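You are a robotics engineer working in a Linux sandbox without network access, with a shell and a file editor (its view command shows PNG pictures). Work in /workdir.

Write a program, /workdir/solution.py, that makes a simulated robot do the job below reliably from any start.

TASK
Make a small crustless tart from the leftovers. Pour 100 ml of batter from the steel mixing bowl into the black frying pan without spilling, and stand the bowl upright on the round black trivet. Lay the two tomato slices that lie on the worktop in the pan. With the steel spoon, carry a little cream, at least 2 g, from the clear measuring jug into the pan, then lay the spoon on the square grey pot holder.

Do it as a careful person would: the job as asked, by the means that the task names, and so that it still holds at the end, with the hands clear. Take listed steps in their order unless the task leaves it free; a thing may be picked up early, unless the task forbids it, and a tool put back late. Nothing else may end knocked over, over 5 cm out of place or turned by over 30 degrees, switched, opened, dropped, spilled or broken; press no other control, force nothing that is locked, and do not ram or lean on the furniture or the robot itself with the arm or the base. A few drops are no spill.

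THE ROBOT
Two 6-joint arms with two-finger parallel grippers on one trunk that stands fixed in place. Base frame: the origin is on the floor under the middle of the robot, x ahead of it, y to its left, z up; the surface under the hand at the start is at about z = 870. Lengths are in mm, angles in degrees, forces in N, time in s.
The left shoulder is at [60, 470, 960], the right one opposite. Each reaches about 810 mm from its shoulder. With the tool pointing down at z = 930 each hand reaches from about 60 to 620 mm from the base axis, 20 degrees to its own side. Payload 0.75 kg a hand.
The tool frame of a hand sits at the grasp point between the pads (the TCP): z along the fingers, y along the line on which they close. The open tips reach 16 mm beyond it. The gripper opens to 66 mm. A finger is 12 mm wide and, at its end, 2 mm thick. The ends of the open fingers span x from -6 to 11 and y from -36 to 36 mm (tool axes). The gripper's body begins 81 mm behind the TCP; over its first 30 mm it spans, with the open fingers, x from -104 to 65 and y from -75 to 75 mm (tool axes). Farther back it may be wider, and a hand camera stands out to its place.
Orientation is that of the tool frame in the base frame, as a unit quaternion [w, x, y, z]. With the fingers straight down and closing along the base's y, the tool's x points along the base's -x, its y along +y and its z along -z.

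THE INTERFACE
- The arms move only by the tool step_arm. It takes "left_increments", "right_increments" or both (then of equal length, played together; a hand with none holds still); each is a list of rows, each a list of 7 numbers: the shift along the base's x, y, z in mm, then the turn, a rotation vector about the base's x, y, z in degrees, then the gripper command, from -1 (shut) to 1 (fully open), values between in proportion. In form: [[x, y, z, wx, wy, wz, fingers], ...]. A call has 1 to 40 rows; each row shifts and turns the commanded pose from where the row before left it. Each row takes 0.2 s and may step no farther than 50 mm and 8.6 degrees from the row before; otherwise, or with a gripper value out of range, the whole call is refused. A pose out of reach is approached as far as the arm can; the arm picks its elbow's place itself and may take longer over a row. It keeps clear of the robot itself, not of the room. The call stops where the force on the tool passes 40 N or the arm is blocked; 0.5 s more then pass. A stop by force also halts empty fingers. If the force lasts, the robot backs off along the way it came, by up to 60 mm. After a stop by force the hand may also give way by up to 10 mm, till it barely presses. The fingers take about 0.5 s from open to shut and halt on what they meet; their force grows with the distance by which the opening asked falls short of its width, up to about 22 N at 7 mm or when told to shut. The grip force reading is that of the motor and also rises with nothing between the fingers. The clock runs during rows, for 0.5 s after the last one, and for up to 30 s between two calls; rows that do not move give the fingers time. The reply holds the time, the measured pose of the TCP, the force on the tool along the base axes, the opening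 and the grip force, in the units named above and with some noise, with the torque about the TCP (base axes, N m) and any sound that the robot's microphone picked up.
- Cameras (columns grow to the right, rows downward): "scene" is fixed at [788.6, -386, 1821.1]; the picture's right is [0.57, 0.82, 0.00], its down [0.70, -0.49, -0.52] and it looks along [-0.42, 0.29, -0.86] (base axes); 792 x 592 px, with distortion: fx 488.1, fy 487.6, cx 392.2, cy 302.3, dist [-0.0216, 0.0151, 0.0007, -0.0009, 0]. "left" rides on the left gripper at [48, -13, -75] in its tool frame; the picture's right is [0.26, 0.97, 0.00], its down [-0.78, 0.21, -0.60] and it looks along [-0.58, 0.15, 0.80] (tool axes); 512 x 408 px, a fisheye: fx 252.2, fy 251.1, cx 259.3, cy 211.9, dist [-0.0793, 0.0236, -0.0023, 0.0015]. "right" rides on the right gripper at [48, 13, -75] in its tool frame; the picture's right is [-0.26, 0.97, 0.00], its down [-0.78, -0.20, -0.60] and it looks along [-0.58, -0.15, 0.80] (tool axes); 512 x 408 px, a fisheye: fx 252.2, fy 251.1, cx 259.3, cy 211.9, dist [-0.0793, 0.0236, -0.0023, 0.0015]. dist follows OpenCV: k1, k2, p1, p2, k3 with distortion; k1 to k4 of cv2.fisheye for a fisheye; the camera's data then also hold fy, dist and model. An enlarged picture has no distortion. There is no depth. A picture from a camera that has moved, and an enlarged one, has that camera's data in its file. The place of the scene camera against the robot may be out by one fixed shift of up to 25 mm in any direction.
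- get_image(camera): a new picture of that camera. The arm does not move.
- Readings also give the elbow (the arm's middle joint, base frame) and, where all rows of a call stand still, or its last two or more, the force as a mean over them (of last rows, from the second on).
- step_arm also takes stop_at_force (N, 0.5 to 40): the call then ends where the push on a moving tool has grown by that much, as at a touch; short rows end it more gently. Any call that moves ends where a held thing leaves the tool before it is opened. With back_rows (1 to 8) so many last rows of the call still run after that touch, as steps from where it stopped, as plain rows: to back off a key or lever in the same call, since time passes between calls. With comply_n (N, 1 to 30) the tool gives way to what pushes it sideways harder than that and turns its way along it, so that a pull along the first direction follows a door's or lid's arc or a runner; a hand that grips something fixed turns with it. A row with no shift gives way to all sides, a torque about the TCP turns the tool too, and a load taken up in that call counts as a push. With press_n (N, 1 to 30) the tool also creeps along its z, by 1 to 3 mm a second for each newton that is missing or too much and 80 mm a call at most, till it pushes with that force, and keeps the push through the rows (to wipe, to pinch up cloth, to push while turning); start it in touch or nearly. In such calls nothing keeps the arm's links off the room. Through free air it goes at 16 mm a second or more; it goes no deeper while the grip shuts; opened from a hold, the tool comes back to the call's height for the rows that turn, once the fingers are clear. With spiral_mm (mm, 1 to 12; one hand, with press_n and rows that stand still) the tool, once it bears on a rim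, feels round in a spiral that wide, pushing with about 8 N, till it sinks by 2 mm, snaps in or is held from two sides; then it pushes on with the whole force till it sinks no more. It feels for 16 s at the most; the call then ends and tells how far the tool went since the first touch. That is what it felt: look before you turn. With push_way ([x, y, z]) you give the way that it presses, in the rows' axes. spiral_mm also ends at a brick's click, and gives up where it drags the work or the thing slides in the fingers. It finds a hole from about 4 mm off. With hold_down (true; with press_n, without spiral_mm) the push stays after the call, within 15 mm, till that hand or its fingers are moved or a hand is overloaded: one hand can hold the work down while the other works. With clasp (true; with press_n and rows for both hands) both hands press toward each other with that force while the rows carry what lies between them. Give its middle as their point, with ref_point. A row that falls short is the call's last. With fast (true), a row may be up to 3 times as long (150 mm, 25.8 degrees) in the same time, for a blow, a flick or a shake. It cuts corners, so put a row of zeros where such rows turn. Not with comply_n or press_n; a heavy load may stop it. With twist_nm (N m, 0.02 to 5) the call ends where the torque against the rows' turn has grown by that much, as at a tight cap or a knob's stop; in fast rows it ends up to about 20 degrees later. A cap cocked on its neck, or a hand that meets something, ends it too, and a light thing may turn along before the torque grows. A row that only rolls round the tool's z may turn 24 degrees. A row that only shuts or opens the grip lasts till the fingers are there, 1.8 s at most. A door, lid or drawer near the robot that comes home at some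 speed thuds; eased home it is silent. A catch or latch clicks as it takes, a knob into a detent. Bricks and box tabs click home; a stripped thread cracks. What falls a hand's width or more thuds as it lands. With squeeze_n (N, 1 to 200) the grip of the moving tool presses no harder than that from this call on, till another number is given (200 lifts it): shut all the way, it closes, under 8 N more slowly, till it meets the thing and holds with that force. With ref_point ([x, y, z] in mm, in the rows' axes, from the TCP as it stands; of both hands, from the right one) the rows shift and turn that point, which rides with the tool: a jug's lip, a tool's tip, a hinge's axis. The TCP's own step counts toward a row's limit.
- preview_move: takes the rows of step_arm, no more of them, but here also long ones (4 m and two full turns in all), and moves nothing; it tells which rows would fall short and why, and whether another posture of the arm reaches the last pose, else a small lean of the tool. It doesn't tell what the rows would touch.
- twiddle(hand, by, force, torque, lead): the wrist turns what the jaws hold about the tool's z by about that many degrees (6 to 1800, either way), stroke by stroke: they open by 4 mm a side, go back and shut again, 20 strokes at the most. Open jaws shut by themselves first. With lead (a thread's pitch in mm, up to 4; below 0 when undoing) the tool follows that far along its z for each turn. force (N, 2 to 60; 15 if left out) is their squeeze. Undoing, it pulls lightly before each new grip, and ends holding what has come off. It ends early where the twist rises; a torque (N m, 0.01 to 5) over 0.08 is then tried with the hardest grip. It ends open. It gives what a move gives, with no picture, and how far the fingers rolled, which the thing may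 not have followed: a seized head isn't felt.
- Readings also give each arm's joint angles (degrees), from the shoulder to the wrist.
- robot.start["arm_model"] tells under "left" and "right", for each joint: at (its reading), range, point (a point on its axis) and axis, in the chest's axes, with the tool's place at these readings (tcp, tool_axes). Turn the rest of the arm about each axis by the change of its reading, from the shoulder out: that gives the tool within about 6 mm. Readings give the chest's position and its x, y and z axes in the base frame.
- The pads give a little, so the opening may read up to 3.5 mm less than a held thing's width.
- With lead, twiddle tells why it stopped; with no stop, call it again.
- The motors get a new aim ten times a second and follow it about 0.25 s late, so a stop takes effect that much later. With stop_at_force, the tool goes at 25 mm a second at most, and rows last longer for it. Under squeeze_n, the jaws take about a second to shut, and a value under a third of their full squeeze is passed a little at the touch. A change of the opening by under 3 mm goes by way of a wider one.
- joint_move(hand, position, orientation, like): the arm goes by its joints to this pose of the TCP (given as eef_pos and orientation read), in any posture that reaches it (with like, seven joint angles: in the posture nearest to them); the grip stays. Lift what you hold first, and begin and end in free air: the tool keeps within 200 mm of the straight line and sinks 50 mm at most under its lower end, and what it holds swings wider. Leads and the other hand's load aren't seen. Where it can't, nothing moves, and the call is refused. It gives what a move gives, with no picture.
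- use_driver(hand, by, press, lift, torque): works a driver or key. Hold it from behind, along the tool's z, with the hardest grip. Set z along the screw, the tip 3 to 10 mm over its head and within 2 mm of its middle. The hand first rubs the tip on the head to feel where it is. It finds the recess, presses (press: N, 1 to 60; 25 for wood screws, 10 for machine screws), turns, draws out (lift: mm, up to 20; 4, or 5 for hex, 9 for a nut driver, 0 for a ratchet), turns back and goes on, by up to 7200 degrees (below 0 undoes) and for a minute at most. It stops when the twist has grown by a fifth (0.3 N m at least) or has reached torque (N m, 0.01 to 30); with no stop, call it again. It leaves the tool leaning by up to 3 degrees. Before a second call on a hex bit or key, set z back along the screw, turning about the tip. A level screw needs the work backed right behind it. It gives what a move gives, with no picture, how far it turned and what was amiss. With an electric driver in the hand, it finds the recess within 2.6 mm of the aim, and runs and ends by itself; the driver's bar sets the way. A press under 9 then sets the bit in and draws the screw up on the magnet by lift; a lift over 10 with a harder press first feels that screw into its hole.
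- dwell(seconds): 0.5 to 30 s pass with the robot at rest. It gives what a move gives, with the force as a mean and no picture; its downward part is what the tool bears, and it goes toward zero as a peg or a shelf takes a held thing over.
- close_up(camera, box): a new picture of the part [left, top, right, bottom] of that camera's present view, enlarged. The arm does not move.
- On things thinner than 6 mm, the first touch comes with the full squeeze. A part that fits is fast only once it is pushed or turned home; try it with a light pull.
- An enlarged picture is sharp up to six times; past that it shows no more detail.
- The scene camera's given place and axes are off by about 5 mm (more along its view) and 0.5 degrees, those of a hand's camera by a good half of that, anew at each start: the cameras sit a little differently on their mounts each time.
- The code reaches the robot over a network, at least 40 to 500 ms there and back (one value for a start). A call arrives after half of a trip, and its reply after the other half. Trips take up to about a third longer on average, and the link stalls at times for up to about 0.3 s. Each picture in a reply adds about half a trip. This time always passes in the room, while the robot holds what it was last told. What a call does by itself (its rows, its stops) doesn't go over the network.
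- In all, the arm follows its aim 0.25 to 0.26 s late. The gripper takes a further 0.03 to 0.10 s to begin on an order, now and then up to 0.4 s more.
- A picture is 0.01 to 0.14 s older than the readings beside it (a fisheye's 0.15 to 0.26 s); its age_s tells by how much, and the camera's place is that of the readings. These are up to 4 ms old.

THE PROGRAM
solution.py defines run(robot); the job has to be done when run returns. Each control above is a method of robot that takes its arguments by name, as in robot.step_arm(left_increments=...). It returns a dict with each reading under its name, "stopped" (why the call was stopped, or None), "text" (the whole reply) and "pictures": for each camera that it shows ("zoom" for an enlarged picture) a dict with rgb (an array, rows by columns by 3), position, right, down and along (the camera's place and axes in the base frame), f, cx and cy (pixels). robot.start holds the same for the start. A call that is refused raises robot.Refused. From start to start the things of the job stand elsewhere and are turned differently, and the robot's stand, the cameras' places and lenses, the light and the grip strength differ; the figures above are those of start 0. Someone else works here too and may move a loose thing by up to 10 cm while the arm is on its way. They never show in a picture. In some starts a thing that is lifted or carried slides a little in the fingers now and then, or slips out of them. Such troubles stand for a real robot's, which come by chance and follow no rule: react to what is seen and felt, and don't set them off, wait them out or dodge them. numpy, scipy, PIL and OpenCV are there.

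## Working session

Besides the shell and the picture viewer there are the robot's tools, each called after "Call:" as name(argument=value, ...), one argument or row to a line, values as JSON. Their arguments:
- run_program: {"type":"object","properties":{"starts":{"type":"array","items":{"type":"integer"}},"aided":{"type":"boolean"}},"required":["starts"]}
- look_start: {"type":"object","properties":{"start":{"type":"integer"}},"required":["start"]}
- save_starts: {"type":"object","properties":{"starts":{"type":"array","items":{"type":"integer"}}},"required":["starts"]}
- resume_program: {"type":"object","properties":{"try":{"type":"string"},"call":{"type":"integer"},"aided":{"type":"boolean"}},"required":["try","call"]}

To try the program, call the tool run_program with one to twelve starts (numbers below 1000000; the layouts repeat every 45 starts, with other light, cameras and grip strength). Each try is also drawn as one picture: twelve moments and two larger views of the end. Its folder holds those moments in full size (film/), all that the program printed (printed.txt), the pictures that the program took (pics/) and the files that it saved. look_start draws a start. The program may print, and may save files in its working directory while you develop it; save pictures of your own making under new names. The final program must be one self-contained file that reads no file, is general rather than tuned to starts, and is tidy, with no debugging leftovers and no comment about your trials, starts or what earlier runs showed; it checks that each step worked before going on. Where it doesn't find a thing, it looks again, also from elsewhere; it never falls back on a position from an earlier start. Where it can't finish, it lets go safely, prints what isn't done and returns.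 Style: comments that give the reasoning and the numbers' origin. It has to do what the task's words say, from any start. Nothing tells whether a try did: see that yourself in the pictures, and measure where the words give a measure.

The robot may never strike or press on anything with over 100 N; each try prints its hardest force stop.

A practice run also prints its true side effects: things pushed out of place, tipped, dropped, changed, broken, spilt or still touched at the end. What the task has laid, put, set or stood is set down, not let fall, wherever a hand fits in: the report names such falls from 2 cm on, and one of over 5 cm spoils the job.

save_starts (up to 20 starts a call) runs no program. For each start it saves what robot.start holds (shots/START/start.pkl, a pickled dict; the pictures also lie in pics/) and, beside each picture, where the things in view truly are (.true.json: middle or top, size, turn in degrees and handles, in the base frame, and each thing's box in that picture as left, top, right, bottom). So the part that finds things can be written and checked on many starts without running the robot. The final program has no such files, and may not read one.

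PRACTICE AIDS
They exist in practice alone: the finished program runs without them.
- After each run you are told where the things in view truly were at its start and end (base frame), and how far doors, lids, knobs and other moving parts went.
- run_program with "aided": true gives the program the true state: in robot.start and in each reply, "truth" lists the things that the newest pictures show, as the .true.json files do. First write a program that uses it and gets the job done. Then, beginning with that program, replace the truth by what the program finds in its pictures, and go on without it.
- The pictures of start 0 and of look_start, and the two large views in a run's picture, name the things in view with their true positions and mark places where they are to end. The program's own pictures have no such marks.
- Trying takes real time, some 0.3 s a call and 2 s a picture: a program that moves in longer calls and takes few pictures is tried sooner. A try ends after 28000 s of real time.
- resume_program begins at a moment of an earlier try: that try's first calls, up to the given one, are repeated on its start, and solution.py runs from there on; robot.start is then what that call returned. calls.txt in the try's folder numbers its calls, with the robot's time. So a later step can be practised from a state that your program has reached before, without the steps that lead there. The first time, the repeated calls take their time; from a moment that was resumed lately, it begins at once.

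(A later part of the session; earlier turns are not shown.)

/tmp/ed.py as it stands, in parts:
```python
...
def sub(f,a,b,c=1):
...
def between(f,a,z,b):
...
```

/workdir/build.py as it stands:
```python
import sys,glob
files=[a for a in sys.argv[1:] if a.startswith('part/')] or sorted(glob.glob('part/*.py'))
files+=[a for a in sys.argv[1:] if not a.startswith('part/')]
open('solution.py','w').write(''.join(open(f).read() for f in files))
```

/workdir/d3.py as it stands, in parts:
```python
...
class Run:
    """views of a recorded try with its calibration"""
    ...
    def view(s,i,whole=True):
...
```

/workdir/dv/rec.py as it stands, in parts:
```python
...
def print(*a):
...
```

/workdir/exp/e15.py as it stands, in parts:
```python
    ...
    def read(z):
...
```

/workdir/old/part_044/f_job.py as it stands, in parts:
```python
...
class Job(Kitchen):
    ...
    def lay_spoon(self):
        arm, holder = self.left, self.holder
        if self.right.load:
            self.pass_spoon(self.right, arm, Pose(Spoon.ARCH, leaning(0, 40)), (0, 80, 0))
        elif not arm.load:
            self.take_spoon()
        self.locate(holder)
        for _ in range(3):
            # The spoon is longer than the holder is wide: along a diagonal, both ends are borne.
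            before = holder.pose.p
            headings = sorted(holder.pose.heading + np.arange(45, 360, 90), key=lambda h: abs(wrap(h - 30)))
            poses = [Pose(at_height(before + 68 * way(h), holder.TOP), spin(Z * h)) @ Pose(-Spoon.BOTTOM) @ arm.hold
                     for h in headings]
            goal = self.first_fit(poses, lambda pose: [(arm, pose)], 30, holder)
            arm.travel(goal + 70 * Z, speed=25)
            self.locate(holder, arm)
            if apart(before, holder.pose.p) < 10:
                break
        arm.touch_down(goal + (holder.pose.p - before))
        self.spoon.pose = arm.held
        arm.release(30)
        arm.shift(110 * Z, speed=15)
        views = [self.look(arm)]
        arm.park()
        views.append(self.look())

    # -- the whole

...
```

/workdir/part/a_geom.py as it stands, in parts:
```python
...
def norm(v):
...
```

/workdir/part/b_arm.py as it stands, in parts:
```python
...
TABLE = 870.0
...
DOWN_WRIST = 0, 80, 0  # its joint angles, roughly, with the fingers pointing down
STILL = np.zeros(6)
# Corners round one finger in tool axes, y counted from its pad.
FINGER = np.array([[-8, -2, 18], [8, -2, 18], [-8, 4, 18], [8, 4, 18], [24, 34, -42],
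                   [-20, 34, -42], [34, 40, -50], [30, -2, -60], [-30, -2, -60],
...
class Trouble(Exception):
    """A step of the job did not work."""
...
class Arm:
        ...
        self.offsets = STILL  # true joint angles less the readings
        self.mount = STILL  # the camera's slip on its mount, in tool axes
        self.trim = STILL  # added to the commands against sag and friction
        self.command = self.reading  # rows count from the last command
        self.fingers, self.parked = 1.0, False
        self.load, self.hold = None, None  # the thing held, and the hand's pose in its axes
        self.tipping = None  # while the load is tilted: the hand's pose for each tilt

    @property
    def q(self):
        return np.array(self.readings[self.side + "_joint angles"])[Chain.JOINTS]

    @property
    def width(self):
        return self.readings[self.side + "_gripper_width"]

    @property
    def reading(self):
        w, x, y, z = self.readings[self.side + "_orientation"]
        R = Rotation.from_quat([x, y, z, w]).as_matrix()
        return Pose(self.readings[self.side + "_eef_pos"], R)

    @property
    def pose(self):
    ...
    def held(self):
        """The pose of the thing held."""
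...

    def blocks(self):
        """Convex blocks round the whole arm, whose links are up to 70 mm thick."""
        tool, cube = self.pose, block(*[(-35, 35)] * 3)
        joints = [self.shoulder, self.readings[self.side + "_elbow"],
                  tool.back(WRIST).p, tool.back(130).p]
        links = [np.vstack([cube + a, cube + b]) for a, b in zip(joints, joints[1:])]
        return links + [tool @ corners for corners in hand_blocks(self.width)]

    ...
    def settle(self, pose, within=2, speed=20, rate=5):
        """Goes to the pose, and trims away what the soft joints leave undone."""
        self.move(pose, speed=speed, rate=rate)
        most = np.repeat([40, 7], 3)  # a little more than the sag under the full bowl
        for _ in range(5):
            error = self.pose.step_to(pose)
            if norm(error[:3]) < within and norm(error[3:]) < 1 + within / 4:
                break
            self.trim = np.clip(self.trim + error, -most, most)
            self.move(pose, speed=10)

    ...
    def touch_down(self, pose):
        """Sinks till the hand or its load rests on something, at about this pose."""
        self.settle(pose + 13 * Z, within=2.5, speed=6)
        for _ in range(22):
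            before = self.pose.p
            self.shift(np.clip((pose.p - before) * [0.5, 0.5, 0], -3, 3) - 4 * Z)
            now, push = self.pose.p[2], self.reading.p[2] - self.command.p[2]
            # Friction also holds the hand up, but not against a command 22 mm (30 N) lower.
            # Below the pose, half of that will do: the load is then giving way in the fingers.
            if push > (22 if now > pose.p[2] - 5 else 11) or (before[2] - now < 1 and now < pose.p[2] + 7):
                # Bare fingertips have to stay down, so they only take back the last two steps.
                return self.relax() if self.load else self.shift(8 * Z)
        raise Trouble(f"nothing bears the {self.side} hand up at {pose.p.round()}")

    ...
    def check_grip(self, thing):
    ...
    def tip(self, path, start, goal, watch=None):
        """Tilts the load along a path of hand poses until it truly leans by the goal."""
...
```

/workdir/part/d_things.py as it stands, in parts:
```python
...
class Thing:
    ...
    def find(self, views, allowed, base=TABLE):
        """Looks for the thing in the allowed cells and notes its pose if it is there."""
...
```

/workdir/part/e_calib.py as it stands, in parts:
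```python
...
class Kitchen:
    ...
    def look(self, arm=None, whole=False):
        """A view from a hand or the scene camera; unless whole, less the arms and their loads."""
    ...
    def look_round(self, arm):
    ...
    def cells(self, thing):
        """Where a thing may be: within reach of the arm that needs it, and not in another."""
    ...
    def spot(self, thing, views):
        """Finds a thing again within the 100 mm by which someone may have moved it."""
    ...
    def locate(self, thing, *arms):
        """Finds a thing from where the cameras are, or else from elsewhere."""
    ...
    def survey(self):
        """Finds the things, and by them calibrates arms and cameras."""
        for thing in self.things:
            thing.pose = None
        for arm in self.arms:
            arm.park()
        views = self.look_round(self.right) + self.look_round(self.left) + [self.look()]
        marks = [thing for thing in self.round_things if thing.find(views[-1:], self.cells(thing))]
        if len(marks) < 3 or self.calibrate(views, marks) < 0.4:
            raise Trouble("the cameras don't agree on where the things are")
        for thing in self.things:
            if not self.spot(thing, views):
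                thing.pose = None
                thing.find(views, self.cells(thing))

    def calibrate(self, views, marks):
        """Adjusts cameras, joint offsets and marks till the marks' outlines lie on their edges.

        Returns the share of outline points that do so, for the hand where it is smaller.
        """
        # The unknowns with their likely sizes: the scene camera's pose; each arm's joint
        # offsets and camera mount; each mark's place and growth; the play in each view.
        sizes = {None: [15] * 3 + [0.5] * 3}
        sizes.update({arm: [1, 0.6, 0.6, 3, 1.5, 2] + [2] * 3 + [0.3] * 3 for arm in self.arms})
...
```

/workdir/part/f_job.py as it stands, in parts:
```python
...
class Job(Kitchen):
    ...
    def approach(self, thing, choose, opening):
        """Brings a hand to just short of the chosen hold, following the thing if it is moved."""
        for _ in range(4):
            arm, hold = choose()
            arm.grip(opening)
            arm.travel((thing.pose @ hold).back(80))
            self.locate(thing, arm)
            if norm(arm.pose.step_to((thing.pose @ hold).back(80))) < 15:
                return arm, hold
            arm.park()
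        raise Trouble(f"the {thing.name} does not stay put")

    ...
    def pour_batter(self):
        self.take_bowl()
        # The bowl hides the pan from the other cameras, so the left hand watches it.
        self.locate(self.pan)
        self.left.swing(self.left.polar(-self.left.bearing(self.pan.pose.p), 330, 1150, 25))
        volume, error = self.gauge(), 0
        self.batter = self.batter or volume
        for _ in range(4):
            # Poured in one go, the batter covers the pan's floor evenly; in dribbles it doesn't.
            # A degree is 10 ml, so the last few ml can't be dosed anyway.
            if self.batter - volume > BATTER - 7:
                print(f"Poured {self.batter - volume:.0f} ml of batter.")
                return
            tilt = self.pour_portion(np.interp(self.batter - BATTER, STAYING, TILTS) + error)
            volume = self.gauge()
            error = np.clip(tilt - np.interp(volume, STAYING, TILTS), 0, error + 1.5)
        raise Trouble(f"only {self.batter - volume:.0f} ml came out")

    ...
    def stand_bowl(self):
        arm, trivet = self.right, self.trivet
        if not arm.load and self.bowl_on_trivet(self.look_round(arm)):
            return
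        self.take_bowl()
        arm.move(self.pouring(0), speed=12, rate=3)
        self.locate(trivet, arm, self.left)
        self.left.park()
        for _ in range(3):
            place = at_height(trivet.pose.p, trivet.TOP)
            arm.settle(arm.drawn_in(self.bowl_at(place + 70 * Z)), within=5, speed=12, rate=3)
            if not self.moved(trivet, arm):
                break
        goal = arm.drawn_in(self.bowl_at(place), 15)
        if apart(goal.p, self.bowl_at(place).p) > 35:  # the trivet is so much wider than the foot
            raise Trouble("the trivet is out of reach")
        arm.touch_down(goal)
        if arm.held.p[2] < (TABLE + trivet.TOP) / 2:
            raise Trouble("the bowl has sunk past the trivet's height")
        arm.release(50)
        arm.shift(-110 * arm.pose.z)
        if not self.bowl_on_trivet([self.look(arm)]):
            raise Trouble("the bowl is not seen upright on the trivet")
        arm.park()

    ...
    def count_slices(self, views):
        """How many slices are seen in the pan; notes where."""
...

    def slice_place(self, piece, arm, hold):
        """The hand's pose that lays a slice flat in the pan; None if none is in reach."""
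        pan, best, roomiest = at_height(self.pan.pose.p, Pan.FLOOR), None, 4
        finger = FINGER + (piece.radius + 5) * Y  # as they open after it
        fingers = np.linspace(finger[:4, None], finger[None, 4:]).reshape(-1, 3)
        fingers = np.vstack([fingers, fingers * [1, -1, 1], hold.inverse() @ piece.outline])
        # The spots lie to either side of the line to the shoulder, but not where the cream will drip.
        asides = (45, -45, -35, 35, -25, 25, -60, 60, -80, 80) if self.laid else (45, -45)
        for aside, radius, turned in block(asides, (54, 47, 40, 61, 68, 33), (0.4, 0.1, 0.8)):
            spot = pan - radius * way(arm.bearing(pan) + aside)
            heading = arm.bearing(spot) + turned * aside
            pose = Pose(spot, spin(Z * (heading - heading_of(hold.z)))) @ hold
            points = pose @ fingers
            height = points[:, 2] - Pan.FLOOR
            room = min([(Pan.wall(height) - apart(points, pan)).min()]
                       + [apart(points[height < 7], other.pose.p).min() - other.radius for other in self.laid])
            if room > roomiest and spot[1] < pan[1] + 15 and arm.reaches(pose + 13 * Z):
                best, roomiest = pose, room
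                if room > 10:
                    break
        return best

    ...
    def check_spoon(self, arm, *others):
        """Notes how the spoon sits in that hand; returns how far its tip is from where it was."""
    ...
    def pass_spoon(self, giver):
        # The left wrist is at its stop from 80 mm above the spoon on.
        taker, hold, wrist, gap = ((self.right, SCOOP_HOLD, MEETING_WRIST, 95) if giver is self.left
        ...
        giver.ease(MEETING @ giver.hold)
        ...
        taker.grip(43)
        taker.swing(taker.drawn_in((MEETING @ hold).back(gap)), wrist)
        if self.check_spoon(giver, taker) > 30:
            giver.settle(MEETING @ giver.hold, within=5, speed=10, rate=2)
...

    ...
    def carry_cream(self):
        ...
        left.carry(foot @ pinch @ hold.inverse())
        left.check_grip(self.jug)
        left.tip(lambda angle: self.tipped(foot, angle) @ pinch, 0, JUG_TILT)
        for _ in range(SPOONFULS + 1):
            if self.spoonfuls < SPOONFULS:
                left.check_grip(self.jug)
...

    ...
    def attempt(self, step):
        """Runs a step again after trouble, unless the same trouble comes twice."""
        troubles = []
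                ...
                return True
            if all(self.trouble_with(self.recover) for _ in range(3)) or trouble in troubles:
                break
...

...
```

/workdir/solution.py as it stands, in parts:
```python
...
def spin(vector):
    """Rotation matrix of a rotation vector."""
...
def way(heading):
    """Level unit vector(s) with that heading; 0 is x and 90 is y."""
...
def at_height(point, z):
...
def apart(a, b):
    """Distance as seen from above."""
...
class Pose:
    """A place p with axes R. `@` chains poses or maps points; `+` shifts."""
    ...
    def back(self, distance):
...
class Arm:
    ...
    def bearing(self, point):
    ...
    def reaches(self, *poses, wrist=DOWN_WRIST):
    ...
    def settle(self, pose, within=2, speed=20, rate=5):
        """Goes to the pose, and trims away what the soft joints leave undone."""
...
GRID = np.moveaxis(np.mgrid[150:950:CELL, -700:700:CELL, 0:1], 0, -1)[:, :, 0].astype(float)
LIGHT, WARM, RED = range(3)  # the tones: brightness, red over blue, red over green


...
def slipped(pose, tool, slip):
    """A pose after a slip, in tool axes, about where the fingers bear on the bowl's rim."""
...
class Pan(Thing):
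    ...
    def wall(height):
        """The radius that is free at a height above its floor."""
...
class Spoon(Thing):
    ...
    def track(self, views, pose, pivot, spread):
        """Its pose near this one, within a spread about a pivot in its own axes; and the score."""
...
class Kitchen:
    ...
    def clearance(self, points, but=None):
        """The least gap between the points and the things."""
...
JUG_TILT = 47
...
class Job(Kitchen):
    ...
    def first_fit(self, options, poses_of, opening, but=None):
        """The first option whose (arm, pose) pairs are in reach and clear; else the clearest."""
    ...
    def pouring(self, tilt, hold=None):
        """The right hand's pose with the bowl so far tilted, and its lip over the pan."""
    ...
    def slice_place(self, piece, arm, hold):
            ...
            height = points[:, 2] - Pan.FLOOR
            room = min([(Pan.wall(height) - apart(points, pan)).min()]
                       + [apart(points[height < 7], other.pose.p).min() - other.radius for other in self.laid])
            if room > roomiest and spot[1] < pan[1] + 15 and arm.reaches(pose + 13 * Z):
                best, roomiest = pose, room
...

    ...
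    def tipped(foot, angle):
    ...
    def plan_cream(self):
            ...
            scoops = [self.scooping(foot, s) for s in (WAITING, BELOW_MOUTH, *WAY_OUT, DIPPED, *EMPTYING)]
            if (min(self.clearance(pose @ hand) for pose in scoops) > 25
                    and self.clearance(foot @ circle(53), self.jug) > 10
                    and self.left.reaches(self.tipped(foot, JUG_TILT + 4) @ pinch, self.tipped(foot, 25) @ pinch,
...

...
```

View /workdir/runs/046_start249/film.png

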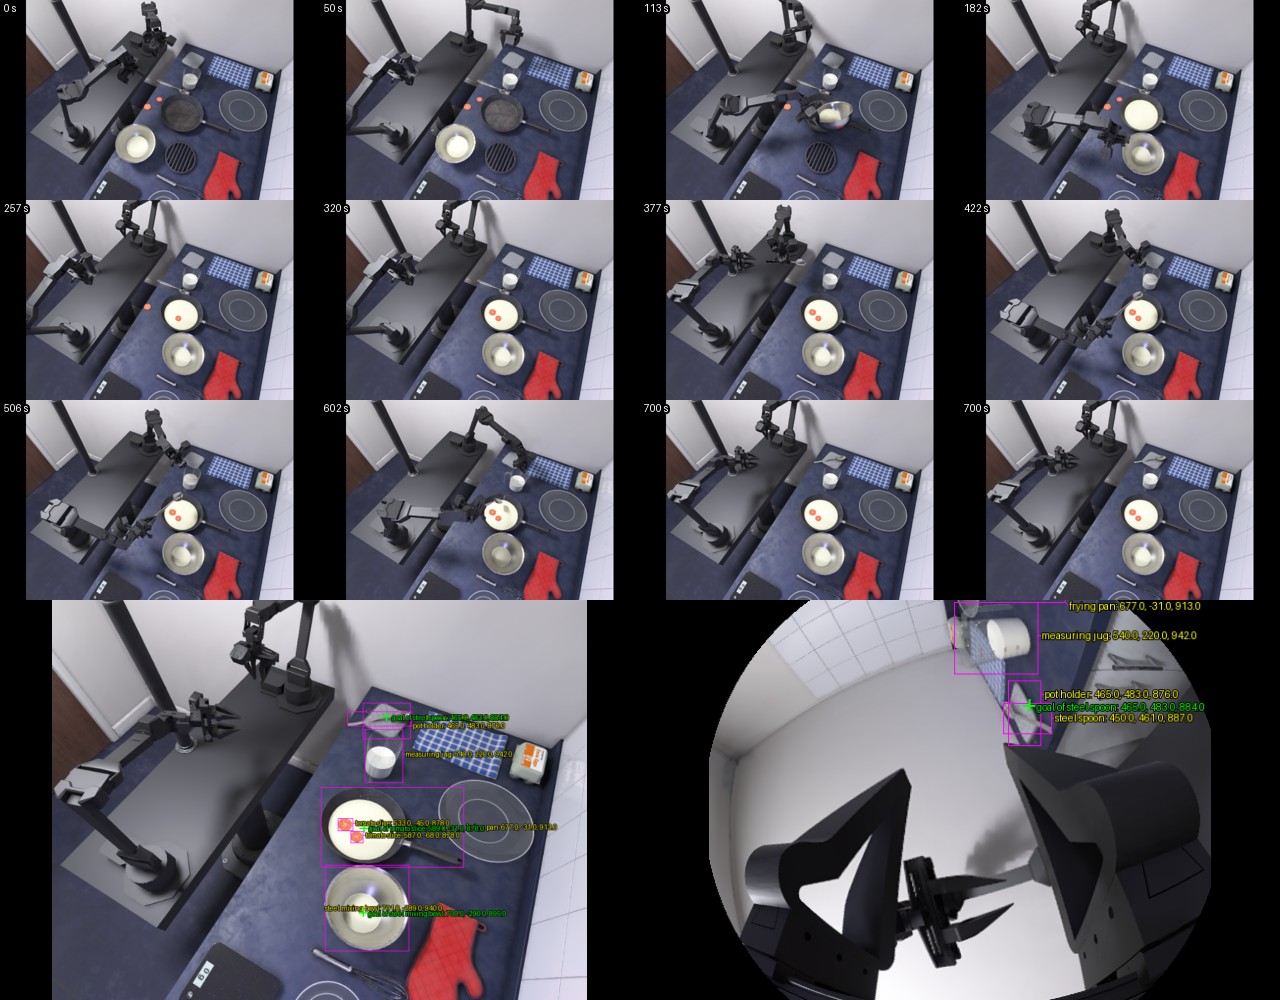

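```bash
cd /workdir; cat > e2.py <<'E'
from ed import *
sub(B,'''    def blocks(self):
''','''    @property
    def push(self):
        """How far the command lies below the hand."""
        return self.reading.p[2] - self.command.p[2]

    def blocks(self):
''')
sub(B,'''STILL = np.zeros(6)
''','''STILL = np.zeros(6)
BORNE = 22  # friction holds a hand up too, but not against a command so many mm (30 N) lower
''')
sub(B,'''            if norm(error[:3]) < within and norm(error[3:]) < 1 + within / 4:
''','''            there = norm(error[:3]) < within and norm(error[3:]) < 1 + within / 4
            if there or (self.push > BORNE and error[2] < -within):
''')
between(B,'''            now, push = self.pose.p[2]''','''                # Bare fingertips''','''            above, sunk = self.pose.p[2] - pose.p[2], before[2] - self.pose.p[2]
            # Below the pose, half the push will do: the load is then giving way in the fingers.
            if self.push > (BORNE if above > -5 else BORNE / 2) or (sunk < 1 and above < 7):
''')
sub(F,'''        left.check_grip(self.jug)
        left.tip(''','''        left.check_grip(self.jug)
        if left.held.p[2] > TABLE + 10:
            raise Trouble("the jug has slid toward the fingertips")
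        left.tip(''')
sub(F,'''        if arm.held.p[2] < (TABLE + trivet.TOP) / 2:
''','''        if arm.held.p[2] < TABLE - 3:  # on the trivet, it gives way in the fingers by up to 15 mm
''')
sub(F,'self.check_spoon(giver, taker) > 30','self.check_spoon(giver, taker) > 10')
sub(F,'''    def slice_place(self''','''    def slices_in_pan(self, expected):
        """How many slices lie in the pan; if too few are seen, a hand looks too."""
        self.locate(self.pan)
        if self.count_slices([self.look()]) < expected:
            self.count_slices(self.look_round(self.left))
        return len(self.laid)

    def slice_place(self''')
sub(F,'''        self.locate(self.pan)
        if self.count_slices([self.look()]) > number:
''','''        if self.slices_in_pan(number) > number:
''')
sub(F,'''        self.locate(self.pan)
        if self.count_slices([self.look()]) < 2 and self.count_slices(self.look_round(self.left)) < 2:
''','''        if self.slices_in_pan(2) < 2:
''')
sub(F,'unless the same trouble comes twice','unless the same trouble comes three times')
sub(F,'''        for _ in range(4):
            trouble =''','''        for _ in range(5):
            trouble =''')
sub(F,'or trouble in troubles:','or troubles.count(trouble) == 2:')
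between(E,'''        if len(marks) < 3 or''','''    def calibrate(''','''        for _ in range(3):
            agreement = self.calibrate(views, marks) if marks else 0
            for thing in self.things:
                if not (agreement > 0.7 and self.spot(thing, views)):
                    thing.pose = None
                    thing.find(views, self.cells(thing))
            if agreement > 0.7 and len(marks) > 3:  # with true marks it is about 0.8
                return
            # An arm hid some marks from the scene camera; all views together show them.
            marks = [thing for thing in self.round_things if thing.pose]
        if agreement < 0.4:
            raise Trouble("the cameras don't agree on where the things are")

''')
E
python e2.py; cat ed.py; sed -n '/def survey/,/def calibrate/p' part/e_calib.py; sed -n '/def settle/,/def rise/p' part/b_arm.py; python build.py dv/rec.py; cat > t49.py <<'E'
from d3 import *
import time
for d in ['046_start234','046_start249']:
    r=Run(d); J=r.J
    n=[i for i,l in enumerate(r.L) if 'survey' in l and r.R[i][0]=='get_image']
    J.scene_error=STILL
    for a in J.arms: a.offsets=a.mount=STILL; a.park=lambda:0
    V=[r.view(i,False) for i in n]; it=iter([V[:6],V[6:12]])
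    J.look_round=lambda a: next(it); J.look=lambda: V[12]
    c=J.calibrate; J.calibrate=lambda v,m:(x:=c(v,m),print('cal',x,len(m),J.scene_error,J.right.offsets,J.left.offsets))[0]
    t=time.time(); J.survey(); print(time.time()-t,[(t.name,t.pose and (t.pose.p.round()[:2],round(t.pose.heading))) for t in J.things])
E
OMP_NUM_THREADS=1 python t49.py;  OMP_NUM_THREADS=1 python dry.py 0 "[24,2,40]" | tail
```

```text
import re
def sub(f,a,b,c=1):
    s=open(f).read(); assert s.count(a)>=1,(f,a); assert c==0 or s.count(a)==c,(f,a,s.count(a)); open(f,'w').write(s.replace(a,b))
def between(f,a,z,b):
    s=open(f).read(); i=s.index(a); j=s.index(z,i) if z else len(s); open(f,'w').write(s[:i]+b+s[j:])
A,B,C,D,E,F=['/workdir/part/'+n+'.py' for n in 'a_geom b_arm c_view d_things e_calib f_job'.split()]
    def survey(self):
        """Finds the things, and by them calibrates arms and cameras."""
        for thing in self.things:
            thing.pose = None
        for arm in self.arms:
            arm.park()
        views = self.look_round(self.right) + self.look_round(self.left) + [self.look()]
        marks = [thing for thing in self.round_things if thing.find(views[-1:], self.cells(thing))]
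        for _ in range(3):
            agreement = self.calibrate(views, marks) if marks else 0
            for thing in self.things:
                if not (agreement > 0.7 and self.spot(thing, views)):
                    thing.pose = None
                    thing.find(views, self.cells(thing))
            if agreement > 0.7 and len(marks) > 3:  # with true marks it is about 0.8
                return
            # An arm hid some marks from the scene camera; all views together show them.
            marks = [thing for thing in self.round_things if thing.pose]
        if agreement < 0.4:
            raise Trouble("the cameras don't agree on where the things are")

    def calibrate(self, views, marks):
    def settle(self, pose, within=2, speed=20, rate=5):
        """Goes to the pose, and trims away what the soft joints leave undone."""
        self.move(pose, speed=speed, rate=rate)
        most = np.repeat([40, 7], 3)  # a little more than the sag under the full bowl
        for _ in range(5):
            error = self.pose.step_to(pose)
            there = norm(error[:3]) < within and norm(error[3:]) < 1 + within / 4
            if there or (self.push > BORNE and error[2] < -within):
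                break
            self.trim = np.clip(self.trim + error, -most, most)
            self.move(pose, speed=10)

    def shift(self, vector, speed=12):
        """Shifts the command, and so keeps whatever push the hand has now."""
        self.trim = self.reading.step_to(self.command)
        self.move(self.drawn_in(self.pose + vector, 3), speed=speed)

    def relax(self):
        """Stops pushing down, so that the hand won't jump as it lets go of its load."""
        light = not self.load.heavy  # then the other trims still apply
        self.trim = light * self.reading.step_to(self.command) * [1, 1, 0, 1, 1, 1]
        self.move(self.pose + 3 * Z, speed=10)  # an empty arm sags by about so much

    def touch_down(self, pose):
        """Sinks till the hand or its load rests on something, at about this pose."""
        self.settle(pose + 13 * Z, within=2.5, speed=6)
        for _ in range(22):
            before = self.pose.p
            self.shift(np.clip((pose.p - before) * [0.5, 0.5, 0], -3, 3) - 4 * Z)
            above, sunk = self.pose.p[2] - pose.p[2], before[2] - self.pose.p[2]
            # Below the pose, half the push will do: the load is then giving way in the fingers.
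            if self.push > (BORNE if above > -5 else BORNE / 2) or (sunk < 1 and above < 7):
                # Bare fingertips have to stay down, so they only take back the last two steps.
                return self.relax() if self.load else self.shift(8 * Z)
        raise Trouble(f"nothing bears the {self.side} hand up at {pose.p.round()}")

    def rise(self, z=HIGH, speed=20):
cal 0.542901235626711 4 [ 32.2 -20.2 -26.7  -0.8  -0.5   2.1] [-1.   0.3  0.5  1.7  1.1  0. ] [ 0.2  0.5 -0.5  1.3  1.9 -0.5]
cal 0.7529247667734655 5 [-15.3   2.6  30.6  -0.6   0.    0.1] [-0.3 -0.2  0.5  1.2  1.1  2. ] [-0.7  0.1 -0.1  1.4  1.8 -0.7]
7.875464677810669 [('mixing bowl', (array([ 338., -377.]), 0)), ('frying pan', (array([485., -30.]), 0)), ('trivet', (array([ 594., -290.]), 0)), ('measuring jug', (array([435., 230.]), -90)), ('tomato slice', (array([ 261., -100.]), 0)), ('tomato slice', (array([ 267., -174.]), 0)), ('pot holder', (array([306., 428.]), 83)), ('spoon', (array([337., 146.]), -2))]
cal 0.8039518397308827 6 [  8.6   8.9 -12.4   0.2   0.2  -0.1] [-0.5 -0.1  0.2  2.1 -0.7 -2. ] [ 2.1  0.3 -0.3 -5.8 -0.9  0.8]
3.5499489307403564 [('mixing bowl', (array([ 447., -354.]), 0)), ('frying pan', (array([591., -27.]), 0)), ('trivet', (array([ 700., -287.]), 0)), ('measuring jug', (array([542., 233.]), -90)), ('tomato slice', (array([406.,   8.]), 0)), ('tomato slice', (array([361., -84.]), 0)), ('pot holder', (array([473., 478.]), 81)), ('spoon', (array([444., 148.]), -2))]
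24  334 ['r26@264/33/5', 'r17@195/69/-20', 'hd77 mv68 lean36 turn-69'] {} 
2  333 ['r12@270/54/18', 'r12@181/54/-18', 'hd87 mv22 lean30 turn-59'] {} 
40  332 ['l12@182/61/18', 'r26@270/40/18', 'hd77 mv68 lean30 turn-69'] {} 
```

```bash
cd /workdir; python build.py; awk 'length>110' solution.py | cut -c1-140; wc -l solution.py; python -m pyflakes solution.py 2>&1 | head; sed -n '1,/^class Chain/p' solution.py; python - <<'E'
import re,ast
s=open('/workdir/solution.py').read()
names=set(re.findall(r'def (\w+)',s))|set(re.findall(r'\b([A-Z][A-Z_]{2,})\b',s))
print([n for n in names if len(re.findall(r'\b'+n+r'\b',s))<2])
print([l for l in s.split('\n') if re.search(r'(?i)(#|""").*\b(trial|start|run|tried|earlier|practice)s?\b',l)])
E
head -c 600 runs/046_start249/calls.txt
```

```text
                moves = np.stack([slipped(pose, tool, state + 0.1 * e) @ edges - lines for e in np.eye(6)], -1)
            if other.pose.p[2] < TABLE + 3 and other.radius > thing.radius / 2:  # else it may be on this thing
            arm.settle(self.pouring(0) + -aside * way(arm.bearing(self.pan.pose.p)), within=10, speed=12, rate=3)
                       + [apart(points[height < 7], other.pose.p).min() - other.radius for other in self.laid])
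            return self.first_fit(options, lambda o: [(o[0], piece.pose @ o[1].back(d)) for d in (0, 80)], 66, piece)
                    and self.left.reaches(self.tipped(foot, JUG_TILT + 4) @ pinch, self.tipped(foot, 25) @ pinch,
            poses = [Pose(at_height(before + 80 * way(h), holder.TOP), spin(Z * h)) @ Pose(-Spoon.BOTTOM) @ arm.hold
        pose, score = self.spoon.track([*views, self.look()], self.spoon.pose, Spoon.ARCH, (8, 8, 2, 10, 2, 5))
1645 solution.py
python3.13: No module named pyflakes
"""Makes a small crustless tart: batter, two tomato slices and a little cream.

The arms first look over the worktop, which finds the things and also tells by how
much the joints' readings and the cameras' places are off. Then:

1. The right hand pinches the bowl's rim and pours, while its camera watches the
   bowl's tilt. Before and after, it gauges what is in the bowl. It stands the bowl
   on the trivet.
2. Each slice is pinched across its edge and laid in the pan.
3. The left hand picks the spoon up and passes it to the right. The cream lies too
   deep in the jug for a level spoon, so the left hand tips the jug toward the pan
   while the right one scoops. The jug goes back to its place, and the spoon by way
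   of the left hand to the pot holder.

Sizes and shapes of things are measured ones; all places come from the pictures.
"""

from contextlib import suppress
from functools import partial

import cv2
import numpy as np
from scipy.spatial.transform import Rotation

# ---------------------------------------------------------------------------
# Geometry (mm and degrees, base frame)
# ---------------------------------------------------------------------------

X, Y, Z = np.eye(3)
DOWN = np.diag([-1.0, 1.0, -1.0])  # fingers straight down, closing along y


def norm(v):
    return np.linalg.norm(v, axis=-1)


def unit(v):
    v = np.asarray(v, float)
    return v / (norm(v)[..., None] + 1e-12)


def spin(vector):
    """Rotation matrix of a rotation vector."""
    return Rotation.from_rotvec(np.radians(vector)).as_matrix()


def spin_of(matrix):
    return np.degrees(Rotation.from_matrix(matrix).as_rotvec())


def way(heading):
    """Level unit vector(s) with that heading; 0 is x and 90 is y."""
    a = np.radians(heading)
    return np.stack([np.cos(a), np.sin(a), np.zeros_like(a)], -1)


def heading_of(v):
    return np.degrees(np.arctan2(v[1], v[0]))


def wrap(angle):
    return (angle + 180) % 360 - 180


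def at_height(point, z):
    return np.array([point[0], point[1], z], float)


def apart(a, b):
    """Distance as seen from above."""
    return norm((a - b)[..., :2])


def leaning(heading, lean, roll=0):
    """Tool axes with the fingers pointing down, and by `lean` toward the heading."""
    return spin(Z * heading) @ spin(-Y * lean) @ spin(Z * roll) @ DOWN


def block(xs, ys, zs):
    """The corners of a box."""
    return np.array([[x, y, z] for x in xs for y in ys for z in zs], float)


def axes(along, closing):
    """Tool axes with the fingers along one direction, closing near another."""
    z = unit(along)
    y = unit(closing - z * (z @ closing))
    return np.column_stack([np.cross(y, z), y, z])


class Pose:
    """A place p with axes R. `@` chains poses or maps points; `+` shifts."""

    def __init__(self, p=(0, 0, 0), R=np.eye(3)):
        self.p, self.R = np.array(p, float), R
        self.x, self.y, self.z = R.T

    def __matmul__(self, other):
        if isinstance(other, Pose):
            return Pose(self @ other.p, self.R @ other.R)
        return np.asarray(other, float) @ self.R.T + self.p

    def __add__(self, shift):
        return Pose(self.p + shift, self.R)

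    @property
    def heading(self):
        return heading_of(self.x)

    @property
    def tilt(self):
        return np.degrees(np.arctan2(norm(self.z[:2]), self.z[2]))

    def inverse(self):
        return Pose(-self.p @ self.R, self.R.T)

    def back(self, distance):
        return self + -distance * self.z

    def turned(self, vector, pivot):
        R = spin(vector)
        return Pose(pivot + R @ (self.p - pivot), R @ self.R)

    def stepped(self, step):
        """This pose after a step as step_arm takes it: shift, then turn."""
        return Pose(self.p + step[:3], spin(step[3:]) @ self.R)

    def step_to(self, other):
        return np.r_[other.p - self.p, spin_of(other.R @ self.R.T)]


class Chain:
['LIGHT', '__add__', 'INTER_LINEAR', 'RED', '__matmul__']
['        """Runs the steps as rows."""', '        """How well the picture\'s edges run along these bits of line, from -1 to 1."""', '    """As it lies: x runs from the handle\'s end to the tip, and the handle is arched."""', '        """The heading at which edges run along the handle\'s bar, its top and its root."""', "# The cream is within the spoon's reach from 41 degrees of tilt, and runs over at 55.", '            self.wait(3)  # the batter runs back and comes to rest', '        """Runs a step; returns what went wrong, if anything."""', '        """Runs a step again after trouble, unless the same trouble comes three times."""']
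1 3.8 s step_arm
2 7.0 s step_arm
3 9.4 s step_arm
4 10.7 s dwell
5 11.0 s get_image
6 13.2 s step_arm
7 14.5 s dwell
8 14.8 s get_image
9 18.1 s step_arm
10 19.4 s dwell
11 19.8 s get_image
12 22.5 s step_arm
13 23.8 s dwell
14 24.1 s get_image
15 28.8 s step_arm
16 30.1 s dwell
17 30.4 s get_image
18 32.6 s step_arm
19 33.9 s dwell
20 34.3 s get_image
21 37.6 s step_arm
22 40.1 s step_arm
23 41.4 s dwell
24 41.7 s get_image
25 43.8 s step_arm
26 45.2 s dwell
27 45.4 s get_image
28 48.8 s step_arm
29 50.1 s dwell
30 50.4 s get_image
31 53.0 s step_arm
32 54.3 s dwell
33 54.6 s get_image
34 59
```

```bash
cd /workdir; cat > e3.py <<'E'
from ed import *
sub(D,'''                moves = np.stack([slipped(pose, tool, state + 0.1 * e) @ edges - lines for e in np.eye(6)], -1)
''','''                moves = np.stack([slipped(pose, tool, state + 0.1 * e) @ edges - lines
                                  for e in np.eye(6)], -1)
''')
sub(E,'''            if other.pose.p[2] < TABLE + 3 and other.radius > thing.radius / 2:  # else it may be on this thing
''','''            # What is small or raised may be on this thing.
            if other.pose.p[2] < TABLE + 3 and other.radius > thing.radius / 2:
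''')
sub(F,'''            arm.settle(self.pouring(0) + -aside * way(arm.bearing(self.pan.pose.p)), within=10, speed=12, rate=3)
''','''            place = self.pouring(0) + -aside * way(arm.bearing(self.pan.pose.p))
            arm.settle(place, within=10, speed=12, rate=3)
''')
sub(F,'''            room = min([(Pan.wall(height) - apart(points, pan)).min()]
                       + [apart(points[height < 7], other.pose.p).min() - other.radius for other in self.laid])
''','''            gaps = [apart(points[height < 7], other.pose.p).min() - other.radius for other in self.laid]
            room = min([(Pan.wall(height) - apart(points, pan)).min(), *gaps])
''')
sub(F,'''            return self.first_fit(options, lambda o: [(o[0], piece.pose @ o[1].back(d)) for d in (0, 80)], 66, piece)
''','''            return self.first_fit(
                options, lambda o: [(o[0], piece.pose @ o[1].back(d)) for d in (0, 80)], 66, piece)
''')
sub(F,'''            if (min(self.clearance(pose @ hand) for pose in scoops) > 25
''','''            tips = [self.tipped(foot, angle) @ pinch for angle in (JUG_TILT + 4, 25)]
            if (min(self.clearance(pose @ hand) for pose in scoops) > 25
''')
sub(F,'''self.left.reaches(self.tipped(foot, JUG_TILT + 4) @ pinch, self.tipped(foot, 25) @ pinch,
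                                          foot @ pinch''','''self.left.reaches(*tips, foot @ pinch''')
sub(F,'''            poses = [Pose(at_height(before + 80 * way(h), holder.TOP), spin(Z * h)) @ Pose(-Spoon.BOTTOM) @ arm.hold
                     for h in headings]
''','''            poses = [Pose(at_height(before + 80 * way(h), holder.TOP), spin(Z * h))
                     @ Pose(-Spoon.BOTTOM) @ arm.hold for h in headings]
''')
sub(F,'''        pose, score = self.spoon.track([*views, self.look()], self.spoon.pose, Spoon.ARCH, (8, 8, 2, 10, 2, 5))
''','''        views.append(self.look())
        pose, score = self.spoon.track(views, self.spoon.pose, Spoon.ARCH, (8, 8, 2, 10, 2, 5))
''')
sub(C,'''LIGHT, WARM, RED = range(3)  # the tones: brightness, red over blue, red over green
''','''WARM = 1  # the second of the three tones: light, warm (red over blue), red (red over green)
''')
E
python e3.py && python build.py dv/rec.py && OMP_NUM_THREADS=1 python dry.py 0 "[24,2]" | tail -4; python build.py; cp solution.py old/solution_048.py; tail -5 solution.py
```

```text
24  334 ['r26@264/33/5', 'r17@195/69/-20', 'hd77 mv68 lean36 turn-69'] {} 
2  333 ['r12@270/54/18', 'r12@181/54/-18', 'hd87 mv22 lean30 turn-59'] {} 
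        print("Not done: " + "; ".join(name for name, _ in steps) if steps else "The tart is made.")


def run(robot):
    Job(robot).do()
```

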